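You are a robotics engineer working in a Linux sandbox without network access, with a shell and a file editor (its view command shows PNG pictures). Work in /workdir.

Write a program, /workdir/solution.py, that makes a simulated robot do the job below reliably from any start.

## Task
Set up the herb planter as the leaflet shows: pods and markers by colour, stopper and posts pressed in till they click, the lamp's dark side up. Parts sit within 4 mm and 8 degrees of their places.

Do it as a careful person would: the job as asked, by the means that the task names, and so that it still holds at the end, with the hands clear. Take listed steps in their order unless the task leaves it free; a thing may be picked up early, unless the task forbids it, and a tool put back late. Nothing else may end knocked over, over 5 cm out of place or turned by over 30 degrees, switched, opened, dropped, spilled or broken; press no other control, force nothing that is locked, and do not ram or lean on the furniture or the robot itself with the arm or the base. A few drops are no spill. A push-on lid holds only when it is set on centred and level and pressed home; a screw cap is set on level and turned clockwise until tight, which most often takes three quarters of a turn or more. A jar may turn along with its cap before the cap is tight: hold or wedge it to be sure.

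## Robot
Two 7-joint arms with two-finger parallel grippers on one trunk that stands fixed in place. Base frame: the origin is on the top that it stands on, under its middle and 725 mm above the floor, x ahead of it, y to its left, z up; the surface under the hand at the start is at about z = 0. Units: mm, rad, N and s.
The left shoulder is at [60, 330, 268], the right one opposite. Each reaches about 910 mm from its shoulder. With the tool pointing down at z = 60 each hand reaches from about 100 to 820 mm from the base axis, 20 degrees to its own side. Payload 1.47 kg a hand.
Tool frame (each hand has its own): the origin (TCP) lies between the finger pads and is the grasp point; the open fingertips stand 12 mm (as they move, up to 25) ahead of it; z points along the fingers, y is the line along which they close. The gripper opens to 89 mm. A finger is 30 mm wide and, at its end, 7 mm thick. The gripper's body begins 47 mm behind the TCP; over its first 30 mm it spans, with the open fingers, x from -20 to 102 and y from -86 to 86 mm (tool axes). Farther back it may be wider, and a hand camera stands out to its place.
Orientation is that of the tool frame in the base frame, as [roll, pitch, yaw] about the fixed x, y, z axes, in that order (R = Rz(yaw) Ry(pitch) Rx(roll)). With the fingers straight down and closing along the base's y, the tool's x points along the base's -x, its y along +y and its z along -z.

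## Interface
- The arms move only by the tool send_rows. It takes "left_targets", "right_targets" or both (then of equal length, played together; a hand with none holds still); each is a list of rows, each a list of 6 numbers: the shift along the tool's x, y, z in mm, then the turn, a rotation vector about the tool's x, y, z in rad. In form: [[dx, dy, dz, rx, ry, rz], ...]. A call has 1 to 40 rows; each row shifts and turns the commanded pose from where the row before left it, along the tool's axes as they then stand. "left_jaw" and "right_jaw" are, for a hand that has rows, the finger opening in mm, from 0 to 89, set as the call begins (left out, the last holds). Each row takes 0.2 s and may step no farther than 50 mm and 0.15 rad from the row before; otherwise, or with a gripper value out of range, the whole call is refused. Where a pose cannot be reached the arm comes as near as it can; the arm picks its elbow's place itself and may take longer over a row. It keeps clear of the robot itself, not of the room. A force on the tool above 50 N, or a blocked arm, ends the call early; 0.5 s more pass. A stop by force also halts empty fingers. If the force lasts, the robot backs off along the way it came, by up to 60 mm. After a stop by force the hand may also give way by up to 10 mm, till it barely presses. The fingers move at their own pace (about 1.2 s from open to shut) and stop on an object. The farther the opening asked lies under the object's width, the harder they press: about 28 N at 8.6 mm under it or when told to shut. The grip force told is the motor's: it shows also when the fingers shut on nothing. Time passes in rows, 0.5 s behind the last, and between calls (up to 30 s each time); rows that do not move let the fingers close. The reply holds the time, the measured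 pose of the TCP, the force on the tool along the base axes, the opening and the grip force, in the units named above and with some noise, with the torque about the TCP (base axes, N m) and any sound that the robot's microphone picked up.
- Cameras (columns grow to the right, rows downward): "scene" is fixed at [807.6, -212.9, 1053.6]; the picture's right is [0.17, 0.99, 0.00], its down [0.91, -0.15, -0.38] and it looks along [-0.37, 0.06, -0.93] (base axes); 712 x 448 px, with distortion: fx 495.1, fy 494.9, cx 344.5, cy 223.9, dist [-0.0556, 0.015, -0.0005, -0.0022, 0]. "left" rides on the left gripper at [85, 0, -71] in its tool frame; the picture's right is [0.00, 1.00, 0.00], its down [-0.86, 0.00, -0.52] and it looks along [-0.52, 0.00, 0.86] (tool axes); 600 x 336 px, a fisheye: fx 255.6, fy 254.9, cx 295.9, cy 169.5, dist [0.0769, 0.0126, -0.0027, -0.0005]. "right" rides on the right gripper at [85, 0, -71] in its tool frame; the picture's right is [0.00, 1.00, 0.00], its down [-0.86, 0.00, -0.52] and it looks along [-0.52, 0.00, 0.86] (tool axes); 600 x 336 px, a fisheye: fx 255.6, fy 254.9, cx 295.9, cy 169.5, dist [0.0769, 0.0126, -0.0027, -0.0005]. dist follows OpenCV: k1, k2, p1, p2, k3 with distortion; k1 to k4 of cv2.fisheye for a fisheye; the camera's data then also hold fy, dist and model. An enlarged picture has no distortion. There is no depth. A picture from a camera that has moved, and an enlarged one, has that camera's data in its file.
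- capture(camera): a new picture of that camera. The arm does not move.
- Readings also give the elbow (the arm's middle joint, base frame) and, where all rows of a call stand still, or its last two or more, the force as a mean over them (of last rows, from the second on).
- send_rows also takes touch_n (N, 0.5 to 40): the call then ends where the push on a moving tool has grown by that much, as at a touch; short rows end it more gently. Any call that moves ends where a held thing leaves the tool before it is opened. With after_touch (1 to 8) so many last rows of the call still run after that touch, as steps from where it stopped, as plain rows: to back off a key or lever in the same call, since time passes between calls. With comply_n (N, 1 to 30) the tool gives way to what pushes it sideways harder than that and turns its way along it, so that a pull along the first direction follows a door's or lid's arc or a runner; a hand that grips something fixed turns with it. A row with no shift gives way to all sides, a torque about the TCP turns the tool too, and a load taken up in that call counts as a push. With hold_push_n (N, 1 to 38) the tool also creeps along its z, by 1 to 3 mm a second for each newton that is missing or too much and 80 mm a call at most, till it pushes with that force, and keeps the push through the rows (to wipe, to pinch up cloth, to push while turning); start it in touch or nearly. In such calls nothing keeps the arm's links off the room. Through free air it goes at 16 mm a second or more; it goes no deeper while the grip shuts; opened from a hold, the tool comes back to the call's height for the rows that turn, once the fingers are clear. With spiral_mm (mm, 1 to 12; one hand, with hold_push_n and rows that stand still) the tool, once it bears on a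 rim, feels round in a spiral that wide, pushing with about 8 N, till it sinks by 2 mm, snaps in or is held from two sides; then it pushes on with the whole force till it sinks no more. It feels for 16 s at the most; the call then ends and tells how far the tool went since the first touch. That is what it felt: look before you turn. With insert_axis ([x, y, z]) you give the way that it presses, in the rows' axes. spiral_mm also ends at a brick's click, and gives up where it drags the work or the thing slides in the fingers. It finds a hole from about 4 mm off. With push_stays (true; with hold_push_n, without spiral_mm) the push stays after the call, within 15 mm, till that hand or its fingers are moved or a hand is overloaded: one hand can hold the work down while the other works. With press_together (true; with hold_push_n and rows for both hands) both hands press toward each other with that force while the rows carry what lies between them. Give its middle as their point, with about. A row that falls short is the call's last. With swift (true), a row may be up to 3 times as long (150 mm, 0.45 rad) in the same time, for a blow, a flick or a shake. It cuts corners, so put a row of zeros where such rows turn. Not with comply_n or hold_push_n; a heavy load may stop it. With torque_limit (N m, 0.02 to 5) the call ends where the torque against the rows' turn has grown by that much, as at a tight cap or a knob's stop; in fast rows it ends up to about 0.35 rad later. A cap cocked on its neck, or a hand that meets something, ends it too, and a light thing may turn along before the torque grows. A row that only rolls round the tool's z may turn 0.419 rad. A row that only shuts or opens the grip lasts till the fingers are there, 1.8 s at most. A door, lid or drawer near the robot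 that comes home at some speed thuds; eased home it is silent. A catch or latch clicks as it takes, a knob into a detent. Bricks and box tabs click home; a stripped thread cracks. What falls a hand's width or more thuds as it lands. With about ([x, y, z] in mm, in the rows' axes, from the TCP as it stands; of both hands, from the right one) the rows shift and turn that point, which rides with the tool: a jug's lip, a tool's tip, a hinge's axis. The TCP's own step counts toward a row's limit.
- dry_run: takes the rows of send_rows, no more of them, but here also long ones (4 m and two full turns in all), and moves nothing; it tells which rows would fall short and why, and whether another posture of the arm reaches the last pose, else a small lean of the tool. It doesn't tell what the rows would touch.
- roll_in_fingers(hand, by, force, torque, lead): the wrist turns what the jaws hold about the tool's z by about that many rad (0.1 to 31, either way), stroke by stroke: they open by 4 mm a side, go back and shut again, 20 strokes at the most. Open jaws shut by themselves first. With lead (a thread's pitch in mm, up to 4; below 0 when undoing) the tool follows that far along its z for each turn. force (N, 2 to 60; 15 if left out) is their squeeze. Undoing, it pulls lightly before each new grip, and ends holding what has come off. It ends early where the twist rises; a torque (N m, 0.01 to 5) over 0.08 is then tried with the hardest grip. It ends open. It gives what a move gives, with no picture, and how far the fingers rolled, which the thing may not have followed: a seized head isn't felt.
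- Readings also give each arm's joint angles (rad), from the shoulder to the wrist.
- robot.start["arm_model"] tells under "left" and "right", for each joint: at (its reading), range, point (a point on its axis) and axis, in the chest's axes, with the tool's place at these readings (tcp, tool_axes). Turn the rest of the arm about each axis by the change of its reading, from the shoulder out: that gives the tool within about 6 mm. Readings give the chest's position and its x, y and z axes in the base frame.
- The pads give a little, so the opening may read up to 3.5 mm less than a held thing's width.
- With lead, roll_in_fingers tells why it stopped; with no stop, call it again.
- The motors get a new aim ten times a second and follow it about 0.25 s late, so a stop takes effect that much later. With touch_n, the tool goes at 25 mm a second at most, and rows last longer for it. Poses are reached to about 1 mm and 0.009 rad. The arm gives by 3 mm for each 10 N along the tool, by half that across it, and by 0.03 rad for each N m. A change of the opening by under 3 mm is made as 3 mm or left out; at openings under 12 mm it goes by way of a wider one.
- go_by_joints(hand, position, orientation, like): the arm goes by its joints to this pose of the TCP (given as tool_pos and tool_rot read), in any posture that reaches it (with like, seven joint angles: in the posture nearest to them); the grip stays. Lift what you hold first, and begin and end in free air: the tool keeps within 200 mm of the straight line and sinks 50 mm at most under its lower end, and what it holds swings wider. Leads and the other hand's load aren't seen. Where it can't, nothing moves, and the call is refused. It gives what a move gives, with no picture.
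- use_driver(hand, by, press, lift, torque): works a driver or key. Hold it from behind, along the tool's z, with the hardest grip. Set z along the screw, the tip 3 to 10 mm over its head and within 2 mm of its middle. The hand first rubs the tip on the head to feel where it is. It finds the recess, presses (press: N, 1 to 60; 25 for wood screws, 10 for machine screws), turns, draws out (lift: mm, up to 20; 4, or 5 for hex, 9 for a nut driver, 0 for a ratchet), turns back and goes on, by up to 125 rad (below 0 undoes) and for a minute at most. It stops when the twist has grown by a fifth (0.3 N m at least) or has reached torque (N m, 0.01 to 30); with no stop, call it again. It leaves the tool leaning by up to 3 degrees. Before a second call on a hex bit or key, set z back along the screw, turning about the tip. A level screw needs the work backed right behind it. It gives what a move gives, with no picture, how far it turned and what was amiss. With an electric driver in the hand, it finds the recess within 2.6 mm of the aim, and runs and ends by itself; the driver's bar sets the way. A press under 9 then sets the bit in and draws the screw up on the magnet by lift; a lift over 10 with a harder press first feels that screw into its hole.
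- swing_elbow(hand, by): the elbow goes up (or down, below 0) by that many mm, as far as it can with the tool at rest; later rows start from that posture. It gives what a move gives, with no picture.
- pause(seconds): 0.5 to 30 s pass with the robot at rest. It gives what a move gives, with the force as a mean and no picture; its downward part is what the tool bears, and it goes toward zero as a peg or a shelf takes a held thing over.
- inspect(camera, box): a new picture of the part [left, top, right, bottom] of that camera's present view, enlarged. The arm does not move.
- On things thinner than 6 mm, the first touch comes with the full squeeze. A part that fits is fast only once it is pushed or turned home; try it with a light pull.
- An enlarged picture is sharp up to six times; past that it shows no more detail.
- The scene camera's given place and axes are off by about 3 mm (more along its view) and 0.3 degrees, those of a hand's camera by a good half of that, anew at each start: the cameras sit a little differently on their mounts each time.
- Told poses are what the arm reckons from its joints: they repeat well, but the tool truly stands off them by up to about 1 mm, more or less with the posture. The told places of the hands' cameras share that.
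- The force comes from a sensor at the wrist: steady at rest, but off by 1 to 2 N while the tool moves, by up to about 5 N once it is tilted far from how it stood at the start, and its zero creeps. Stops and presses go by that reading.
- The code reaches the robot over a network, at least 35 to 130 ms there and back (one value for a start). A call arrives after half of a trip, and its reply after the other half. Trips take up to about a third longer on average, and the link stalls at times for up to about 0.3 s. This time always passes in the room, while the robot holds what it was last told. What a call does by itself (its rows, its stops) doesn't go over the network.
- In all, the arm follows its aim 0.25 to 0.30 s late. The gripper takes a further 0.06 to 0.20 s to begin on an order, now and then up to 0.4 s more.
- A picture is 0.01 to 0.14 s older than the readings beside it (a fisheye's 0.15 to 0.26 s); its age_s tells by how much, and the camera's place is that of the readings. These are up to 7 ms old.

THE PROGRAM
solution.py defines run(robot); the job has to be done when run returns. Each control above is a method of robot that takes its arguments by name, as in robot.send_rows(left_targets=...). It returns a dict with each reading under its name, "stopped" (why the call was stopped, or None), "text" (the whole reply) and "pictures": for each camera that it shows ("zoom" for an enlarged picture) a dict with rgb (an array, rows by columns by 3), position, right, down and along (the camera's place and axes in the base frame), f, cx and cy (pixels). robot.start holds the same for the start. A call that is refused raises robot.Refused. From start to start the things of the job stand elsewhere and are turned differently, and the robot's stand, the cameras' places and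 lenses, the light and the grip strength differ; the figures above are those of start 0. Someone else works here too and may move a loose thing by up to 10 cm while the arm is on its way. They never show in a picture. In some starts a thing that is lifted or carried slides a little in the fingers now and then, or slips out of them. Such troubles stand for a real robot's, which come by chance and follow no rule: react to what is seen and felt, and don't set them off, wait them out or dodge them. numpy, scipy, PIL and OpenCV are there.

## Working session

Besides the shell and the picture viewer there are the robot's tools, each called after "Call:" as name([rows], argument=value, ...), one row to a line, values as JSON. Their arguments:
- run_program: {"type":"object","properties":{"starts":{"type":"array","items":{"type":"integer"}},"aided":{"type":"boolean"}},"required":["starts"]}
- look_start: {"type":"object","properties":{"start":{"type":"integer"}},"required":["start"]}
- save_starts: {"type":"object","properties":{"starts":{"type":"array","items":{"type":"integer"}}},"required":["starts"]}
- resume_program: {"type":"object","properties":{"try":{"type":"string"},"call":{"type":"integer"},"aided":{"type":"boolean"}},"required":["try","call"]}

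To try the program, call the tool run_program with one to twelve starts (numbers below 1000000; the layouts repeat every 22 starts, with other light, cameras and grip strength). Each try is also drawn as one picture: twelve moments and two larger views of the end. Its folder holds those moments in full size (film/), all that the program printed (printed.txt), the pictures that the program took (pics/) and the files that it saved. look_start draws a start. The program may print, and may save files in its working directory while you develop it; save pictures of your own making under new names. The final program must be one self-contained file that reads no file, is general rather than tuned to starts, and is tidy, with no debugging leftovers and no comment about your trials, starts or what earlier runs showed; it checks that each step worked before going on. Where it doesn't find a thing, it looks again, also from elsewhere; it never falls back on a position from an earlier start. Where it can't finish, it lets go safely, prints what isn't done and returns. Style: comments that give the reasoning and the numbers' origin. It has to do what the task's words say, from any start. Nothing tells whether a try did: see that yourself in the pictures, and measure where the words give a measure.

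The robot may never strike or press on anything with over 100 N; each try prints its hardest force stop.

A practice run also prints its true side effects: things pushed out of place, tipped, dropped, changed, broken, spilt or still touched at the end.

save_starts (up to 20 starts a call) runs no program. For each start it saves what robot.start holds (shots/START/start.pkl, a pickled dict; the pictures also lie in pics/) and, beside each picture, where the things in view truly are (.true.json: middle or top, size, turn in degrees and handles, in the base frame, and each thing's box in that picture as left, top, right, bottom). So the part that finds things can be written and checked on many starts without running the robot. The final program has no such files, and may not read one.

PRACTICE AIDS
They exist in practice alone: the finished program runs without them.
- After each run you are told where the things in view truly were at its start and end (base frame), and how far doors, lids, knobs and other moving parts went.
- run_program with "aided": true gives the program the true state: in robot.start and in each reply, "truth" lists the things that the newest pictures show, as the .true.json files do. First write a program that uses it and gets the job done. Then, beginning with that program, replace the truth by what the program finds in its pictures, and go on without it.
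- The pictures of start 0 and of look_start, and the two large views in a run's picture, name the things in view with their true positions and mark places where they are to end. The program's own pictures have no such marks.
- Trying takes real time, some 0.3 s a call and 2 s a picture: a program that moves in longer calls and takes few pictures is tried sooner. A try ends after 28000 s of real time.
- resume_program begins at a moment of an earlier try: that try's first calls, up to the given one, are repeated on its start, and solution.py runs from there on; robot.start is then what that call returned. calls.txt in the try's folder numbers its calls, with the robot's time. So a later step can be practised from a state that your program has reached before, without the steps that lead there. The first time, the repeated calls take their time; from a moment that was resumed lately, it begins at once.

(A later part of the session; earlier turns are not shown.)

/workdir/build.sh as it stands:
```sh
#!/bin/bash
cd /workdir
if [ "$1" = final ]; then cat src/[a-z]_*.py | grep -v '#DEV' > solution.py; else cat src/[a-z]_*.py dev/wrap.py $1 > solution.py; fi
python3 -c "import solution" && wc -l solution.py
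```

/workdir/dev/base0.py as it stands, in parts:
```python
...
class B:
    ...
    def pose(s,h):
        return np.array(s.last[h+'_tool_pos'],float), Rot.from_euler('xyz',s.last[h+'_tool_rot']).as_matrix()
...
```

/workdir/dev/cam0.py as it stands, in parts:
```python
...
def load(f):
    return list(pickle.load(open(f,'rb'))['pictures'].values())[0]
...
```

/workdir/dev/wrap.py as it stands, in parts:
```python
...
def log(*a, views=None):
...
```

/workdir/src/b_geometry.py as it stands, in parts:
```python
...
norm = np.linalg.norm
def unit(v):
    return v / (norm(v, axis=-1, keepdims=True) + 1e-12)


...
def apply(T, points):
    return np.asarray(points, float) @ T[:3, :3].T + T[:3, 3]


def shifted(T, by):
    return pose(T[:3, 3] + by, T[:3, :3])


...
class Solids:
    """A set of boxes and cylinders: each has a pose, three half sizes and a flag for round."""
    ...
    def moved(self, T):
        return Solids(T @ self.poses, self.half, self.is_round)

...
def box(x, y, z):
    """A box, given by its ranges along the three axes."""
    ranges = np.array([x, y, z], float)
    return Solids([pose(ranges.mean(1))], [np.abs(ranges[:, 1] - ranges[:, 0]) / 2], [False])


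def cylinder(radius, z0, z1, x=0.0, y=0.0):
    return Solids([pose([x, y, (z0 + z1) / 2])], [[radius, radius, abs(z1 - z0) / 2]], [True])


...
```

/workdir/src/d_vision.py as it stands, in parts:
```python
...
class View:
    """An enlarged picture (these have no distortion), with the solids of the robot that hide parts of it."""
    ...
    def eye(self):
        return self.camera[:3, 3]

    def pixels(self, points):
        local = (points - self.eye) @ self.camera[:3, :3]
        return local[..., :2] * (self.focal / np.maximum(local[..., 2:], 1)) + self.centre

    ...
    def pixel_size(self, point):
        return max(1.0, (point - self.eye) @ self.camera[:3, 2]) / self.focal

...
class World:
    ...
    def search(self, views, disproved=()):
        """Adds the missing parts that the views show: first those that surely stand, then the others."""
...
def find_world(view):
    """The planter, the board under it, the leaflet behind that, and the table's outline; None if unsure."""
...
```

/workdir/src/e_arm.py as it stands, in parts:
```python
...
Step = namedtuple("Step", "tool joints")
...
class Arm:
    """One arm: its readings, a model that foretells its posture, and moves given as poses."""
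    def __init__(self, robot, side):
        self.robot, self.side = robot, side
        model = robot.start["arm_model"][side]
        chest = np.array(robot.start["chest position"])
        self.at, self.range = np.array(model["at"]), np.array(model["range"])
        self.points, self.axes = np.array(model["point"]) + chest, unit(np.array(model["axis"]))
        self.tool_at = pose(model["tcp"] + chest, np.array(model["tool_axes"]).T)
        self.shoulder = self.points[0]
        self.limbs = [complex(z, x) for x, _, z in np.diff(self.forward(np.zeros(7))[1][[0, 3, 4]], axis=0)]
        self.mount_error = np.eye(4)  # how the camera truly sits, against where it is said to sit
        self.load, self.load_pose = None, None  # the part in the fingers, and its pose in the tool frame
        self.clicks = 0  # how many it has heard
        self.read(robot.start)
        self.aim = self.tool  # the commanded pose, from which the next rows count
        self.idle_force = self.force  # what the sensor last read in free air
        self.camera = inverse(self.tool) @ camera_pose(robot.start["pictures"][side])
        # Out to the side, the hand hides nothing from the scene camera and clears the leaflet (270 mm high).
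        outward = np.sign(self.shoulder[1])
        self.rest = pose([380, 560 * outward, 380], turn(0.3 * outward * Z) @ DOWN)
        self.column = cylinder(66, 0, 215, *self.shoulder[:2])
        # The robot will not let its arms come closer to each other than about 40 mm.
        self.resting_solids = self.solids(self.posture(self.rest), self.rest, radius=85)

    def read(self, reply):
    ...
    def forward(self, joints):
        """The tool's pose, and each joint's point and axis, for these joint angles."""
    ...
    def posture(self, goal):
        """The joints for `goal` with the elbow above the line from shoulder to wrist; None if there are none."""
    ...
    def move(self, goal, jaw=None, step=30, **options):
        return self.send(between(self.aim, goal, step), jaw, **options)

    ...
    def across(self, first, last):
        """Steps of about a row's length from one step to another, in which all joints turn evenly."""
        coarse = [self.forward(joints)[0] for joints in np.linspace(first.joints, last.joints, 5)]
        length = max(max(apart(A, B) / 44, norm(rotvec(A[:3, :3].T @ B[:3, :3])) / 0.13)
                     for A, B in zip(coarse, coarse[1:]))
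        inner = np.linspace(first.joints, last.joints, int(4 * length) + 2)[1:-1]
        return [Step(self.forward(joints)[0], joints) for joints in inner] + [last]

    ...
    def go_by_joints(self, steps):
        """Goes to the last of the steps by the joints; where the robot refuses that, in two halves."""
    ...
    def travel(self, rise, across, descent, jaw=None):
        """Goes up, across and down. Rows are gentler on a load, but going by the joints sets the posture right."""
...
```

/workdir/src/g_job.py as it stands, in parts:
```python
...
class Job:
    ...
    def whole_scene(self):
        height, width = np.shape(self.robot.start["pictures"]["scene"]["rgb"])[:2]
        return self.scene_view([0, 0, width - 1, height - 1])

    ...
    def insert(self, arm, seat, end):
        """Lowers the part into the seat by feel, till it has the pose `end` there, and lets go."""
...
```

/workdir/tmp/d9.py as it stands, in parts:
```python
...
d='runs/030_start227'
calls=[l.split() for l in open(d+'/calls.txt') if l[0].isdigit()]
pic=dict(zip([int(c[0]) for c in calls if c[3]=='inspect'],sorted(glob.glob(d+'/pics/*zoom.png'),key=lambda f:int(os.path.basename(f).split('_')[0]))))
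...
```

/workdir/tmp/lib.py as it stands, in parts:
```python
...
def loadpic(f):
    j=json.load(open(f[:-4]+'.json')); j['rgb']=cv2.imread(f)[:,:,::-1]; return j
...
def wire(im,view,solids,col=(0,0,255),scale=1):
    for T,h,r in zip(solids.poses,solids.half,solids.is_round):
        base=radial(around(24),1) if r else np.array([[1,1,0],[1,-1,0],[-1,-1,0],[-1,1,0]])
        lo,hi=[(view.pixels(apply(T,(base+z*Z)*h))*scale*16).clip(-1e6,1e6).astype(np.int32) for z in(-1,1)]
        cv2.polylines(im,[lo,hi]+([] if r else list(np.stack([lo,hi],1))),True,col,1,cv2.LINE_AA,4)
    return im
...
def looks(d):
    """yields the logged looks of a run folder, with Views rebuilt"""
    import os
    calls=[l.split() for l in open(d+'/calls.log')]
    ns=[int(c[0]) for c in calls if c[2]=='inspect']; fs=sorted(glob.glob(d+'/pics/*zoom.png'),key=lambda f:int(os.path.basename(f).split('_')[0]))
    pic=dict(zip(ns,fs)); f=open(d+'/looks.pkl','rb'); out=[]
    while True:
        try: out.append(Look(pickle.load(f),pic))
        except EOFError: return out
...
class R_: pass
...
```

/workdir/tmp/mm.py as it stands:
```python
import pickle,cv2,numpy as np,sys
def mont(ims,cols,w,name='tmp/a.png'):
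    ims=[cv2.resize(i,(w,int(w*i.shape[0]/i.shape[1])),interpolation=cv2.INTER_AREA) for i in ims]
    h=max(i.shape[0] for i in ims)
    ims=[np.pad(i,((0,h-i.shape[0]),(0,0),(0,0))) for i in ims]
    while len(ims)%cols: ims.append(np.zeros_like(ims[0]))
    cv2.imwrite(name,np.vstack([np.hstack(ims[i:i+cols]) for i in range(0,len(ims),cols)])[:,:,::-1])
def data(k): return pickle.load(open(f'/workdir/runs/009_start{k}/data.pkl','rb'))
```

View /workdir/tmp/o.png

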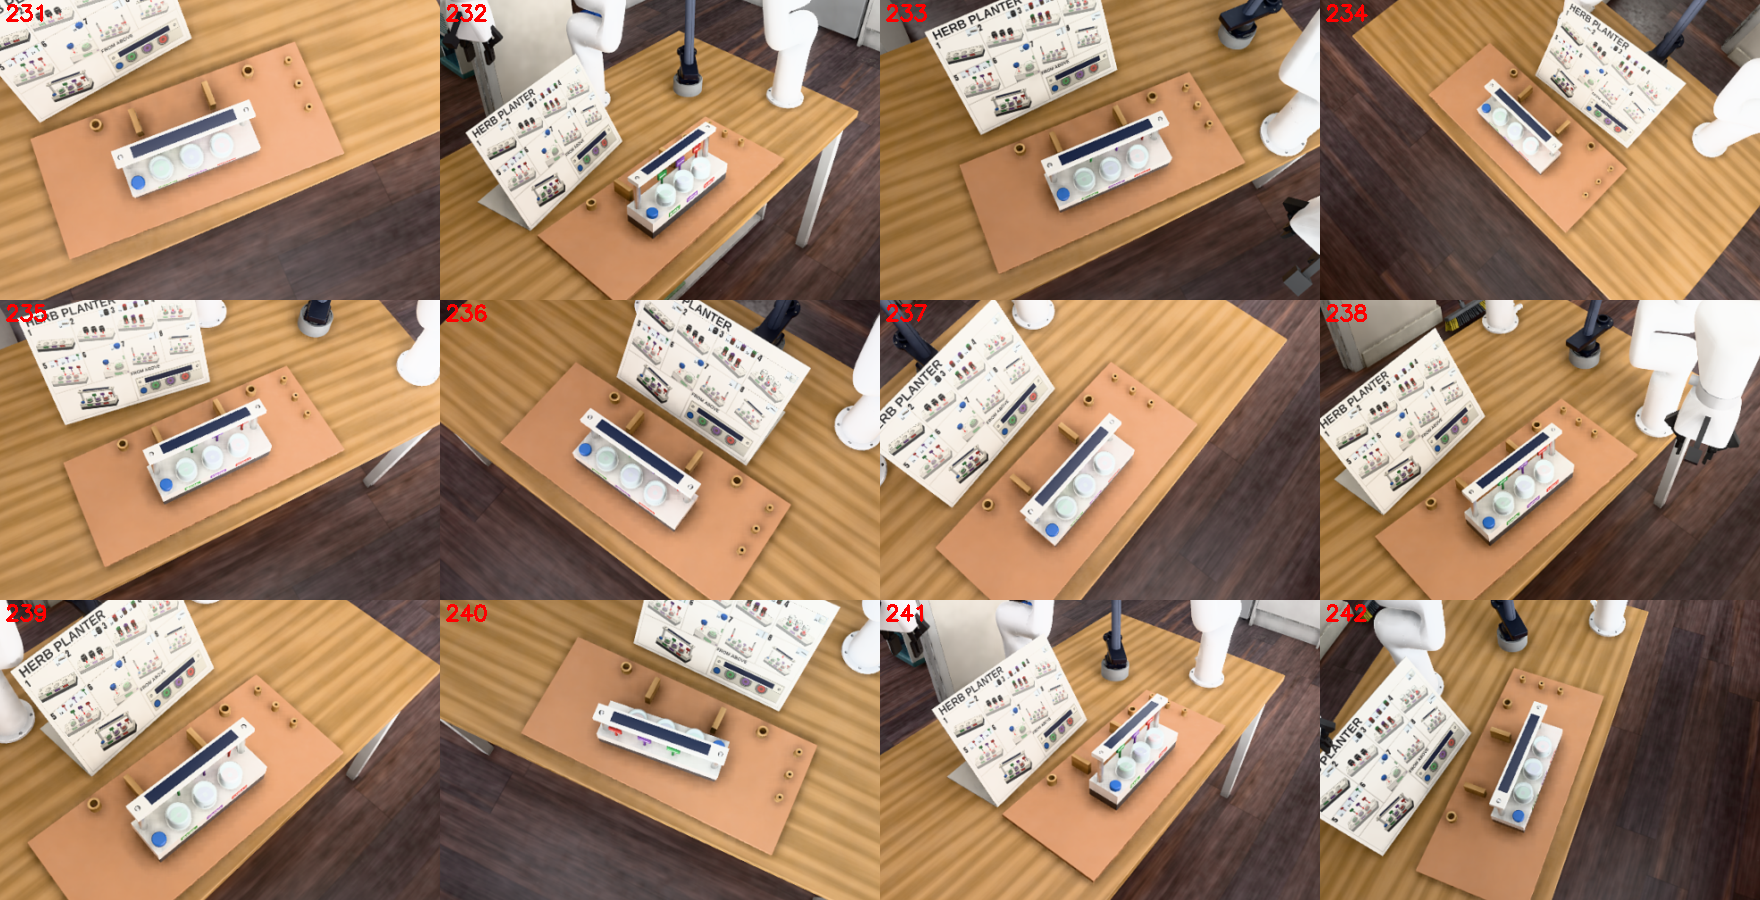

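```bash
cd /workdir && cat > tmp/w2.py <<'E'
import glob,os,json,cv2,numpy as np,sys
sys.path.insert(0,'tmp'); from mm import *
ims=[]
for k in sys.argv[2:]:
    d=f'runs/{sys.argv[1]}_start{k}'
    calls=[l.split() for l in open(d+'/calls.txt')]; ins=[c for c in calls if c[3]=='inspect']
    fs=sorted(glob.glob(d+'/pics/*zoom.png'),key=lambda f:int(os.path.basename(f).split('_')[0]))
    pos=np.array([json.load(open(f[:-4]+'.json'))['position'] for f in fs]); scene=np.linalg.norm(pos-pos[0],axis=1)<1
    starts=[i for i in range(1,len(fs)) if scene[i] and not scene[i-1]]; print(k,[(ins[s][0],ins[s][1]) for s in starts],len(fs),len(ins))
    for i in starts[1:]:
        n=next(j for j in range(i,len(fs)) if not scene[j])
        for j in (starts[0],i-2,i-1,i,n):
            im=np.ascontiguousarray(cv2.imread(fs[j])[:,:,::-1]); cv2.putText(im,f'{k} {ins[j][1]}s',(5,35),0,1.2,(255,0,0),3); ims.append(im)
mont(ims,5,380,'tmp/o.png')
E
python3 tmp/w2.py 035 231 235 242 241; head -32 runs/035_start241/calls.txt | tr '\n' ';'
```

```text
231 [('46', '56.3'), ('179', '220.6')] 135 135
235 [('44', '59.4'), ('171', '203.7')] 133 133
242 [('45', '61.3'), ('489', '605.4')] 147 147
241 [('49', '58.5')] 128 128
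1 0.9 s send_rows;2 1.7 s send_rows;3 3.6 s go_by_joints;4 5.4 s go_by_joints;5 6.5 s go_by_joints;6 7.5 s send_rows;7 8.2 s send_rows;8 10.2 s go_by_joints;9 11.9 s go_by_joints;10 12.7 s send_rows;11 13.5 s send_rows;12 14.2 s send_rows;13 15.0 s send_rows;14 16.3 s go_by_joints;15 16.4 s inspect;16 18.9 s send_rows;17 21.3 s go_by_joints;18 22.7 s go_by_joints;19 23.5 s send_rows;20 24.6 s pause;21 24.7 s inspect;22 25.5 s send_rows;23 27.8 s go_by_joints;24 29.0 s pause;25 29.1 s inspect;26 29.9 s send_rows;27 32.2 s go_by_joints;28 33.4 s pause;29 33.4 s inspect;30 34.5 s send_rows;31 36.4 s go_by_joints;32 38.5 s go_by_joints;
```

View /workdir/tmp/o.png

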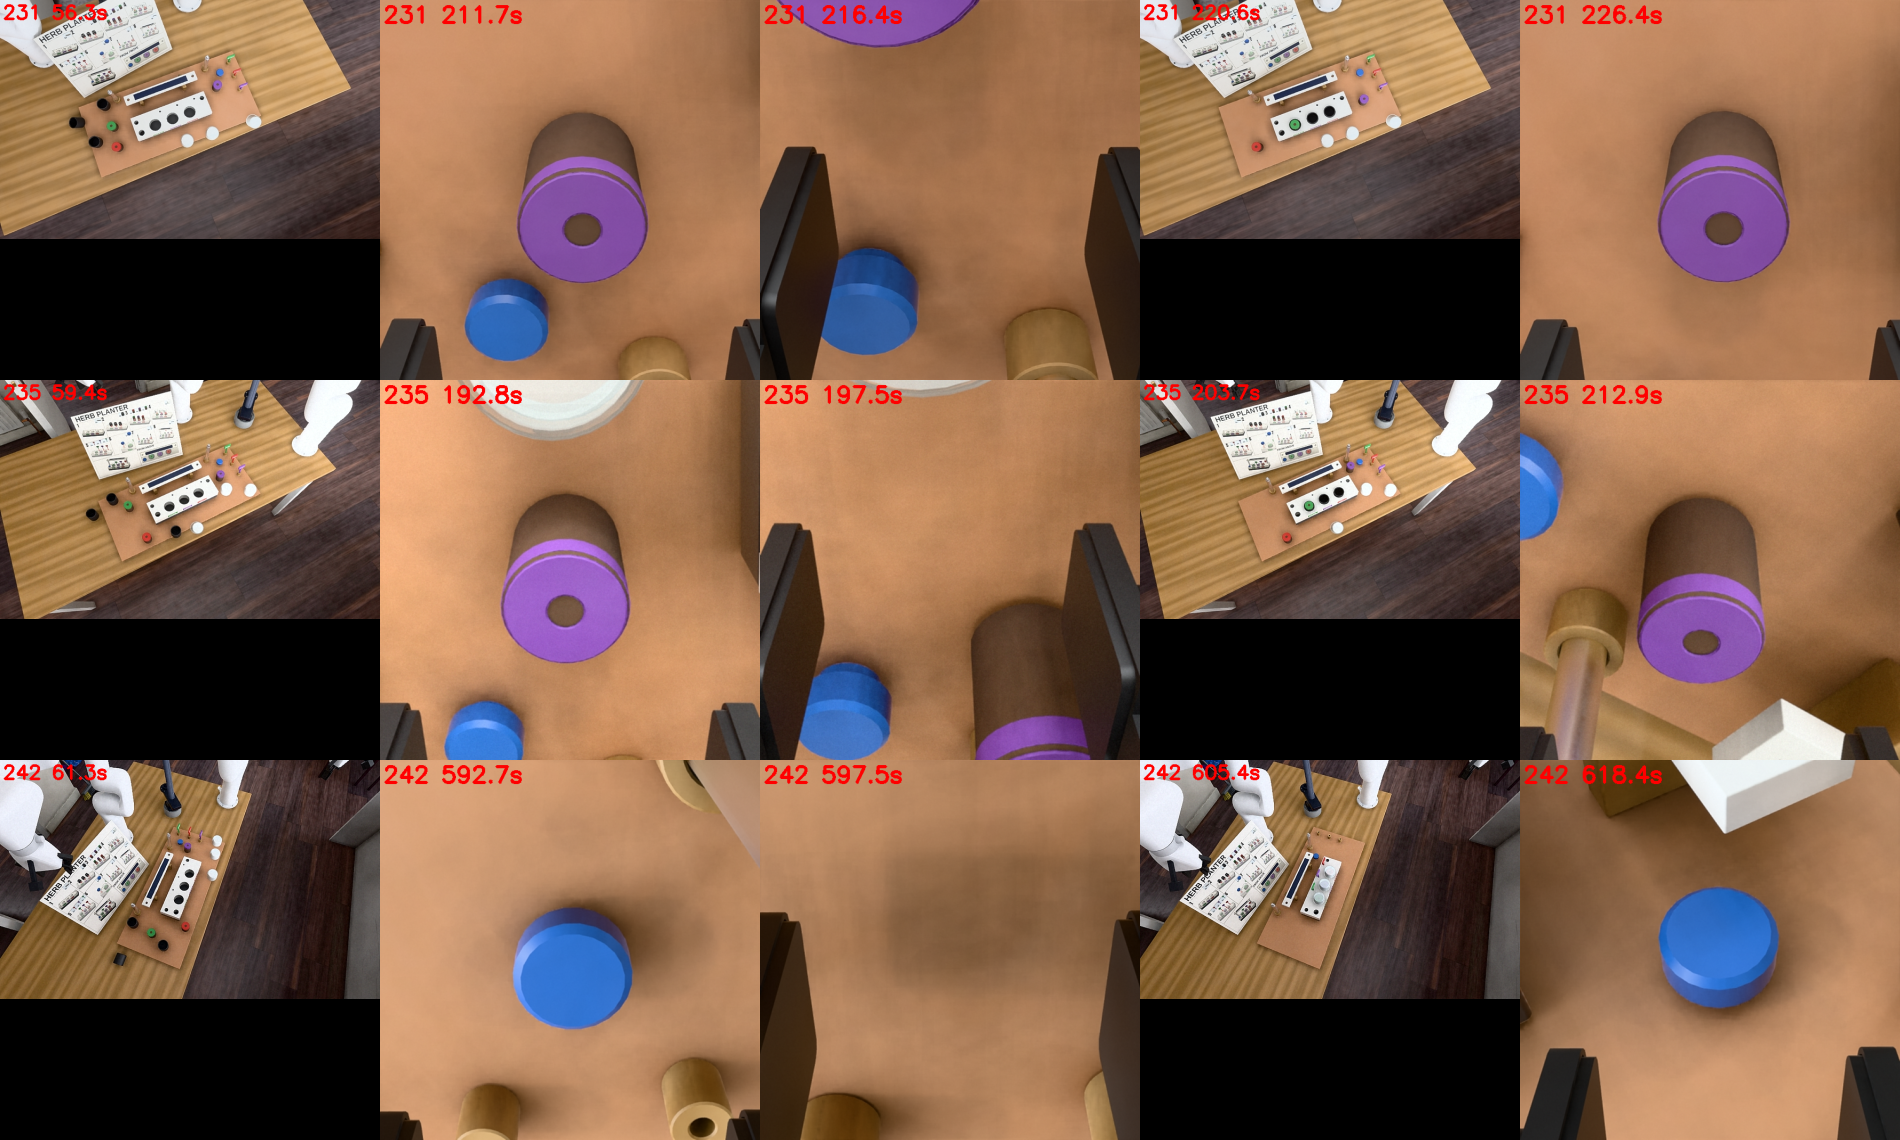

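```bash
cd /workdir && cat > dev/sh.py <<'E'
# practice only: turns the right shoulder toward its rest in small steps and photographs it
def _run(robot):
    job = Job(robot); L, R = job.arms
    plain = View(robot.start["pictures"]["scene"], np.eye(4), Solids()); u, v = plain.pixels(np.array([110, -280, 290.]))
    shot = lambda: robot.inspect(camera="scene", box=[int(max(0, u - 75)), int(max(0, v - 55)), int(u + 75), int(max(0, v - 55) + 110)])
    for arm in job.arms:
        arm.move(shifted(arm.aim, max(0.0, arm.rest[2, 3] - arm.aim[2, 3]) * Z), step=48)
        here, rest = Step(arm.aim, arm.joints), Step(arm.rest, arm.posture(arm.rest))
        if arm is L: arm.travel([here], arm.across(here, rest), [rest]); continue
        steps = arm.across(here, rest); shot()
        arm.go_by_joints(steps[:12]); log('j', arm.joints); shot()
        for s in steps[13::2]:
            try: arm.go_by_joints([s])
            except Trouble as t: log('T', t)
            log('j', arm.joints); shot()
E
./build.sh dev/sh.py
```

```text
2127 solution.py
```

Call:
run_program(starts=[241], aided=true)

```text
start 241: the program ran to its end; ended at 16 s after 21 calls; force stops 0; side effects: none; picture: runs/036_start241/film.png
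truly, at the start (base frame, mm): herb planter middle [490.0, -21.0, 42.0], turned 135.0 degrees; seed basket middle [723.0, -175.0, 34.0], turned 66.0 degrees; green seed pod middle [607.0, -236.0, 36.0], turned 135.0 degrees; seedling dome middle [355.0, 246.0, 31.0], turned 173.0 degrees; green herb marker middle [183.0, 96.0, 52.0], turned 135.0 degrees; seed basket middle [754.0, -281.0, 22.0], turned -85.0 degrees; purple seed pod middle [299.0, 71.0, 36.0], turned 135.0 degrees; seedling dome middle [148.0, 44.0, 26.0], turned -3.0 degrees; purple herb marker middle [271.0, 184.0, 52.0], turned 135.0 degrees; seed basket middle [426.0, -209.0, 34.0], turned -29.0 degrees; red seed pod middle [650.0, -202.0, 36.0], turned 131.0 degrees; seedling dome middle [588.0, 64.0, 28.0], turned 146.0 degrees; red herb marker middle [227.0, 140.0, 52.0], turned 135.0 degrees; grow lamp middle [406.0, -106.0, 59.0], turned 135.0 degrees; filler stopper middle [239.0, 81.0, 22.0], turned 135.0 degrees; lamp post middle [512.0, -254.0, 79.0], turned 135.0 degrees
truly, at the end (base frame, mm): herb planter middle [490.0, -21.0, 42.0], turned 135.0 degrees; seed basket middle [723.0, -175.0, 34.0], turned 66.0 degrees; green seed pod middle [607.0, -236.0, 36.0], turned 135.0 degrees; seedling dome middle [355.0, 246.0, 31.0], turned 173.0 degrees; green herb marker middle [183.0, 96.0, 52.0], turned 135.0 degrees; seed basket middle [754.0, -281.0, 22.0], turned -85.0 degrees; purple seed pod middle [299.0, 71.0, 36.0], turned 135.0 degrees; seedling dome middle [148.0, 44.0, 26.0], turned -3.0 degrees; purple herb marker middle [271.0, 184.0, 52.0], turned 135.0 degrees; seed basket middle [426.0, -209.0, 34.0], turned -29.0 degrees; red seed pod middle [650.0, -202.0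, 36.0], turned 131.0 degrees; seedling dome middle [588.0, 64.0, 28.0], turned 146.0 degrees; red herb marker middle [227.0, 140.0, 52.0], turned 135.0 degrees; grow lamp middle [406.0, -106.0, 59.0], turned 135.0 degrees; filler stopper middle [239.0, 81.0, 22.0], turned 135.0 degrees; lamp post middle [512.0, -254.0, 79.0], turned 135.0 degrees
```

```bash
cd /workdir && cat runs/036_start241/log.txt; python3 - <<'E'
import glob,os,cv2,numpy as np,sys
sys.path.insert(0,'tmp'); from mm import *
fs=sorted(glob.glob('runs/036_start241/pics/*zoom.png'),key=lambda f:int(os.path.basename(f).split('_')[0]))
ims=[cv2.resize(cv2.imread(f),(460,338)) for f in fs]; ims+=[0*ims[0]]*(-len(ims)%4)
cv2.imwrite('tmp/o.png',np.vstack([np.hstack(ims[i:i+4]) for i in range(0,len(ims),4)]))
E
```

```text
8 10s j [-0.17 0.24 -0.86 1.62 0.38 1.67 0.84]
10 10s j [-0.23 0.16 -0.74 1.66 0.32 1.65 0.65]
12 12s j [-0.21 0.09 -0.71 1.7 0.27 1.62 0.47]
14 13s j [-0.18 0.01 -0.67 1.74 0.21 1.61 0.29]
16 14s j [-0.4 -0.08 -0.38 1.78 0.14 1.58 0.13]
18 15s j [-0.51 -0.15 -0.21 1.83 0.09 1.56 -0.06]
20 16s j [-0.59 -0.23 -0.07 1.86 0.03 1.54 -0.23]
21 16s END real 14.00 cpu 0.13
```

View /workdir/tmp/o.png

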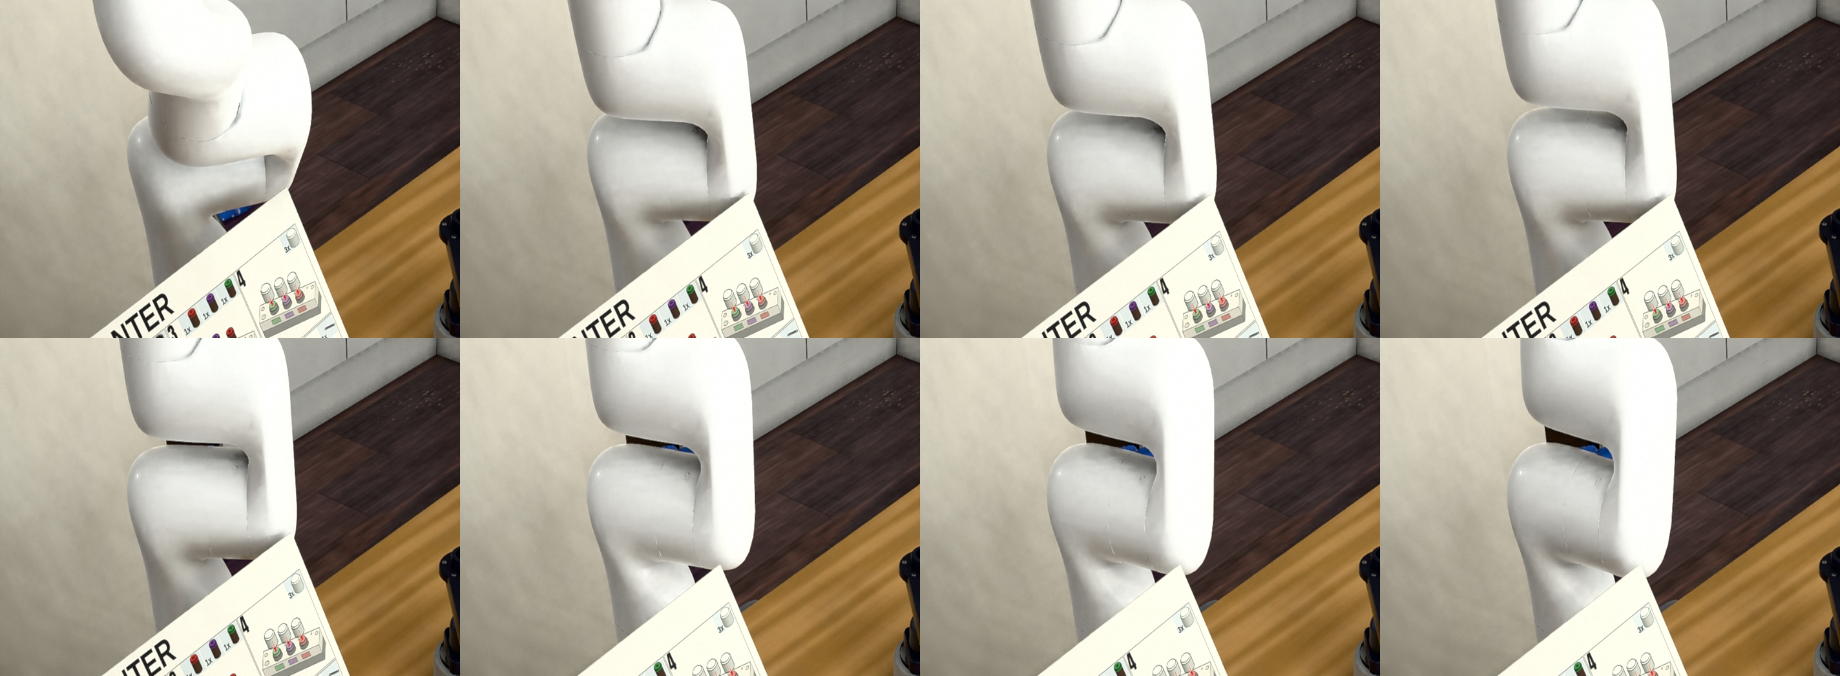

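```bash
cd /workdir && python3 - <<'E'
import glob,os,cv2,numpy as np
fs=sorted(glob.glob('runs/036_start241/pics/*zoom.png'),key=lambda f:int(os.path.basename(f).split('_')[0]))
ims=[cv2.imread(f,0).astype(np.float32) for f in fs]; h,w=ims[0].shape
for im in ims: print(np.round(cv2.phaseCorrelate(*[np.ascontiguousarray(i[int(.8*h):,int(.4*w):int(.68*w)]) for i in (ims[0],im)])[0],1),end=' ')
E
cat > dev/sh.py <<'E'
# practice only: the first move to the rests
def _run(robot):
    job = Job(robot)
    for arm in job.arms:
        log('start', arm.tool[:3, 3], arm.joints)
        arm.move(shifted(arm.aim, max(0.0, arm.rest[2, 3] - arm.aim[2, 3]) * Z), step=48)
        here, rest = Step(arm.aim, arm.joints), Step(arm.rest, arm.posture(arm.rest))
        try: arm.travel([here], arm.across(here, rest), [rest])
        except Trouble as t: log('T', t)
        log('end', arm.tool[:3, 3], arm.joints); job.whole_scene()
E
./build.sh dev/sh.py
```

```text
[0. 0.] [2.9 8.1] [ 4.7 10.8] [ 4.8 10.9] [ 4.8 10.8] [-21.1 -40.8] [-1.4 45.8] [-0.3 45.8] 2122 solution.py
```

Call:
run_program(starts=[241], aided=true)

```text
start 241: the program ran to its end; ended at 13 s after 12 calls; force stops 0; side effects: none; picture: runs/037_start241/film.png
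truly, at the start (base frame, mm): herb planter middle [490.0, -21.0, 42.0], turned 135.0 degrees; seed basket middle [723.0, -175.0, 34.0], turned 66.0 degrees; green seed pod middle [607.0, -236.0, 36.0], turned 135.0 degrees; seedling dome middle [355.0, 246.0, 31.0], turned 173.0 degrees; green herb marker middle [183.0, 96.0, 52.0], turned 135.0 degrees; seed basket middle [754.0, -281.0, 22.0], turned -85.0 degrees; purple seed pod middle [299.0, 71.0, 36.0], turned 135.0 degrees; seedling dome middle [148.0, 44.0, 26.0], turned -3.0 degrees; purple herb marker middle [271.0, 184.0, 52.0], turned 135.0 degrees; seed basket middle [426.0, -209.0, 34.0], turned -29.0 degrees; red seed pod middle [650.0, -202.0, 36.0], turned 131.0 degrees; seedling dome middle [588.0, 64.0, 28.0], turned 146.0 degrees; red herb marker middle [227.0, 140.0, 52.0], turned 135.0 degrees; grow lamp middle [406.0, -106.0, 59.0], turned 135.0 degrees; filler stopper middle [239.0, 81.0, 22.0], turned 135.0 degrees; lamp post middle [512.0, -254.0, 79.0], turned 135.0 degrees
truly, at the end (base frame, mm): herb planter middle [490.0, -21.0, 42.0], turned 135.0 degrees; seed basket middle [723.0, -175.0, 34.0], turned 66.0 degrees; green seed pod middle [607.0, -236.0, 36.0], turned 135.0 degrees; seedling dome middle [355.0, 246.0, 31.0], turned 173.0 degrees; green herb marker middle [183.0, 96.0, 52.0], turned 135.0 degrees; seed basket middle [754.0, -281.0, 22.0], turned -85.0 degrees; purple seed pod middle [299.0, 71.0, 36.0], turned 135.0 degrees; seedling dome middle [148.0, 44.0, 26.0], turned -3.0 degrees; purple herb marker middle [271.0, 184.0, 52.0], turned 135.0 degrees; seed basket middle [426.0, -209.0, 34.0], turned -29.0 degrees; red seed pod middle [650.0, -202.0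, 36.0], turned 131.0 degrees; seedling dome middle [588.0, 64.0, 28.0], turned 146.0 degrees; red herb marker middle [227.0, 140.0, 52.0], turned 135.0 degrees; grow lamp middle [406.0, -106.0, 59.0], turned 135.0 degrees; filler stopper middle [239.0, 81.0, 22.0], turned 135.0 degrees; lamp post middle [512.0, -254.0, 79.0], turned 135.0 degrees
```

```bash
cd /workdir && cat runs/037_start241/log.txt; cut -c1-420 runs/037_start241/calls.log
```

```text
0 0s start [375.6 111. 336. ] [ 0.9 -0.33 -0.24 2.06 -0.08 1.41 -2.46]
5 6s end [379.8 560.1 379.5] [-0.6 -0.27 -0.02 1.89 -0. 1.52 -0.32]
6 6s start [ 431.1 -688.8 320.5] [ 0.36 0.79 -1.71 1.57 0.79 1.67 1.84]
10 12s >> the right upper arm leant on something, up to 8 N
11 13s end [ 380.8 -559.8 380.3] [-0.57 -0.27 -0.04 1.88 -0.01 1.53 -0.31]
12 13s END real 8.53 cpu 0.06
1 0.9 send_rows {'left_targets': 1} 
2 1.7 send_rows {'left_targets': 1} 
3 3.6 go_by_joints {'hand': 'left', 'position': [447.51, 306.8, 381.55], 'orientation': [-3.14, 0.0, -1.61], 'like': [0.22, -0.29, -0.13, 1.9, -0.04, 1.53, -1.51]} 
4 5.4 go_by_joints {'hand': 'left', 'position': [407.23, 513.53, 380.65], 'orientation': [-3.14, -0.0, -0.08], 'like': [-0.45, -0.27, -0.03, 1.89, -0.01, 1.53, -0.56]} 
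5 6.5 go_by_joints {'hand': 'left', 'position': [380.0, 560.0, 380.0], 'orientation': [3.14, -0.0, 0.3], 'like': [-0.62, -0.27, 0.0, 1.88, 0.0, 1.53, -0.32]} 
6 6.5 inspect {'camera': 'scene', 'box': [0, 0, 711, 447]} 
7 7.5 send_rows {'right_targets': 2} 
8 8.3 send_rows {'right_targets': 1} 
9 10.3 go_by_joints {'hand': 'right', 'position': [384.02, -662.33, 298.86], 'orientation': [3.05, 0.34, -1.91], 'like': [-0.16, 0.24, -0.88, 1.61, 0.38, 1.67, 0.83]} 
10 12.2 go_by_joints {'hand': 'right', 'position': [380.85, -568.27, 372.48], 'orientation': [-3.09, 0.02, -0.42], 'like': [-0.59, -0.23, -0.07, 1.86, 0.03, 1.54, -0.23]} the right upper arm leant on something, up to 8 N
11 13.1 go_by_joints {'hand': 'right', 'position': [380.0, -560.0, 380.0], 'orientation': [3.14, -0.0, -0.3], 'like': [-0.62, -0.27, 0.0, 1.88, 0.0, 1.53, -0.32]} 
12 13.1 inspect {'camera': 'scene', 'box': [0, 0, 711, 447]} 
```

```bash
cd /workdir && python3 - <<'E'
import glob,os,cv2,numpy as np
fs=sorted(glob.glob('runs/036_start241/pics/*zoom.png'),key=lambda f:int(os.path.basename(f).split('_')[0]))
ims=[cv2.imread(f) for f in fs]; print(ims[0].shape)
g=sorted(glob.glob('runs/037_start241/pics/*zoom.png')); a,b=[cv2.imread(f) for f in g]
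r=lambda i:cv2.resize(i,(620,450))
cv2.imwrite('tmp/o.png',np.vstack([np.hstack([r(ims[0]),r(ims[4]),r(ims[5])]),np.hstack([r(cv2.absdiff(ims[0],ims[4])*2),r(cv2.absdiff(ims[4],ims[7])*2),r(cv2.absdiff(a,b)*2)])]))
E
```

```text
(449, 712, 3)
```

View /workdir/tmp/o.png

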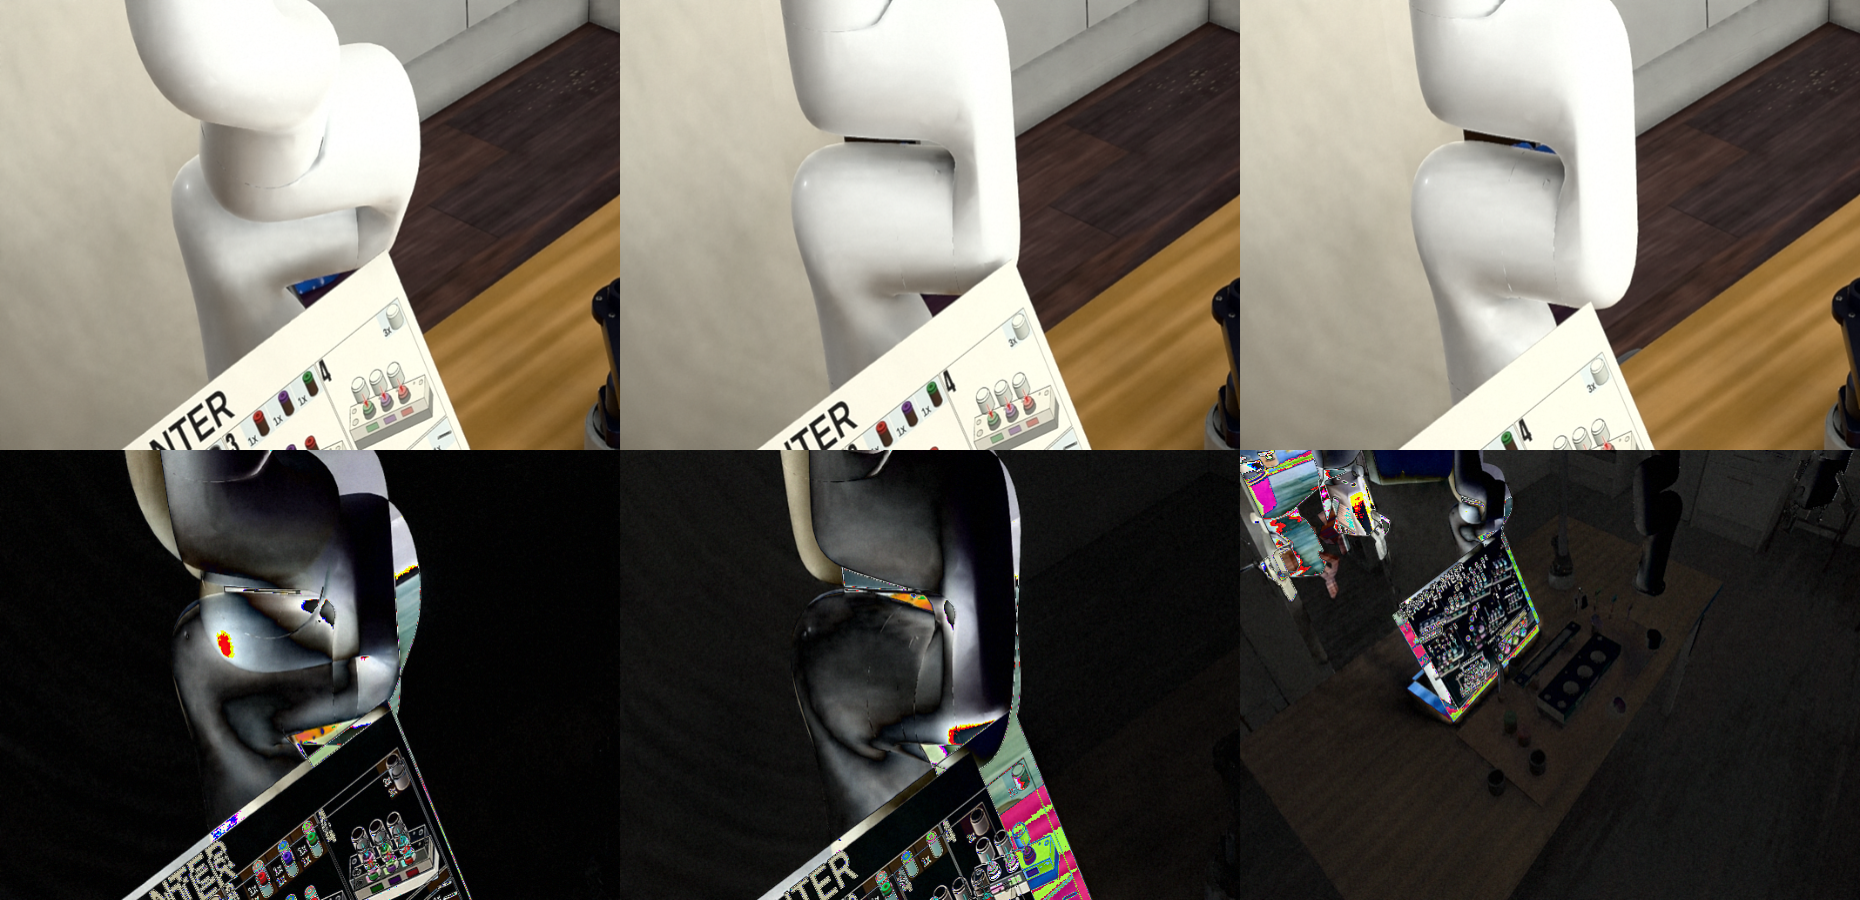

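```bash
cd /workdir && ls runs/035_start241/pics | head -5; cat > tmp/v6.py <<'E'
exec(open('tmp/lib.py').read())
import os
g=np.c_[np.arange(-210,211,2.),np.full(211,304.5),np.zeros(211)]
for d in sorted(glob.glob('runs/034_*')+glob.glob('runs/035_*')):
    k=int(d.split('start')[1])
    fs=sorted(glob.glob(d+'/pics/*zoom.png'),key=lambda f:int(os.path.basename(f).split('_')[0]))
    v1=View(loadpic(fs[0]),np.eye(4),Solids()); W=find_world(v1)
    fr=sorted(glob.glob(d+'/film/*.png')); a,b=[cv2.imread(f,0) for f in (fr[0],fr[-1])]
    pts=apply(W.leaflet.pose,np.array([[x,y,0] for x in(-170,0,170) for y in(50,150,250)]))
    out=[]
    for P,uv in zip(pts,v1.pixels(pts)*640/712):
        u,v=uv.astype(int)
        if min(u,v)<14: continue
        t=b[v-13:v+13,u-13:u+13]; x0,y0=max(0,u-45),max(0,v-45); r=cv2.matchTemplate(a[y0:v+45,x0:u+45],t,cv2.TM_CCOEFF_NORMED); _,m,_,loc=cv2.minMaxLoc(r)
        if m>.75: out.append(round(norm(np.array(loc)+[x0+13-u,y0+13-v])*v1.pixel_size(P)*712/640))
    print(k%22,'moved mm',out)
E
python3 tmp/v6.py; cat > tmp/v7.py <<'E'
exec(open('tmp/lib.py').read())
import os,re
r=R_(); r.start=pickle.load(open('shots/21/start.pkl','rb')); a=Arm(r,'right')
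fs=sorted(glob.glob('runs/036_start241/pics/*zoom.png'),key=lambda f:int(os.path.basename(f).split('_')[0]))
J=[[0.36,0.79,-1.71,1.57,0.79,1.67,1.84]]+[[float(x) for x in re.search(r'\[(.*)\]',l)[1].split()] for l in open('runs/036_start241/log.txt') if ' j ' in l]
ims=[]
for i in (0,1,4,7):
    v=View(loadpic(fs[i]),np.eye(4),Solids()); T,p,ax=a.forward(np.array(J[i])); up=unit(p[2]-p[1])
    F=pose(p[1],np.array([up,np.cross(ax[1],up),ax[1]]).T); S,R=float(sys.argv[1]),float(sys.argv[2])
    im=np.ascontiguousarray(((v.image/255)**3*255).astype(np.uint8)); ims.append(wire(im,v,(cylinder(R,66,S)+box((0,150),(-R,R),(66,S))).moved(F))[:,100:600])
mont(ims,4,470,'tmp/o.png')
E
python3 tmp/v7.py 105 48
```

```text
000_left.json
000_left.png
000_right.json
000_right.png
000_scene.json
10 moved mm [18, 18, 10, 4, 5]
3 moved mm [11, 8, 7, 8, 8, 2]
7 moved mm [0, 0, 0, 0]
11 moved mm [72, 0, 0, 0, 0, 0]
12 moved mm [0, 0, 0, 0, 0, 0, 0, 0, 0]
13 moved mm [0, 0, 0, 0, 0, 0, 0, 0, 0]
14 moved mm [10, 10, 10, 5, 8, 7, 0]
15 moved mm [0, 0, 0, 0, 0, 0, 0, 0]
16 moved mm [0, 0, 0, 0, 0]
17 moved mm [34, 36, 6, 8, 13]
18 moved mm [0, 0, 0, 0, 0, 0, 0, 0, 0]
19 moved mm [18, 18, 9, 10, 11, 3, 5, 7]
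20 moved mm [9, 6, 7, 5, 2]
21 moved mm [43, 44, 44, 40, 40, 38, 36, 36, 33]
0 moved mm [0, 0, 0, 0, 0, 0, 0]
```

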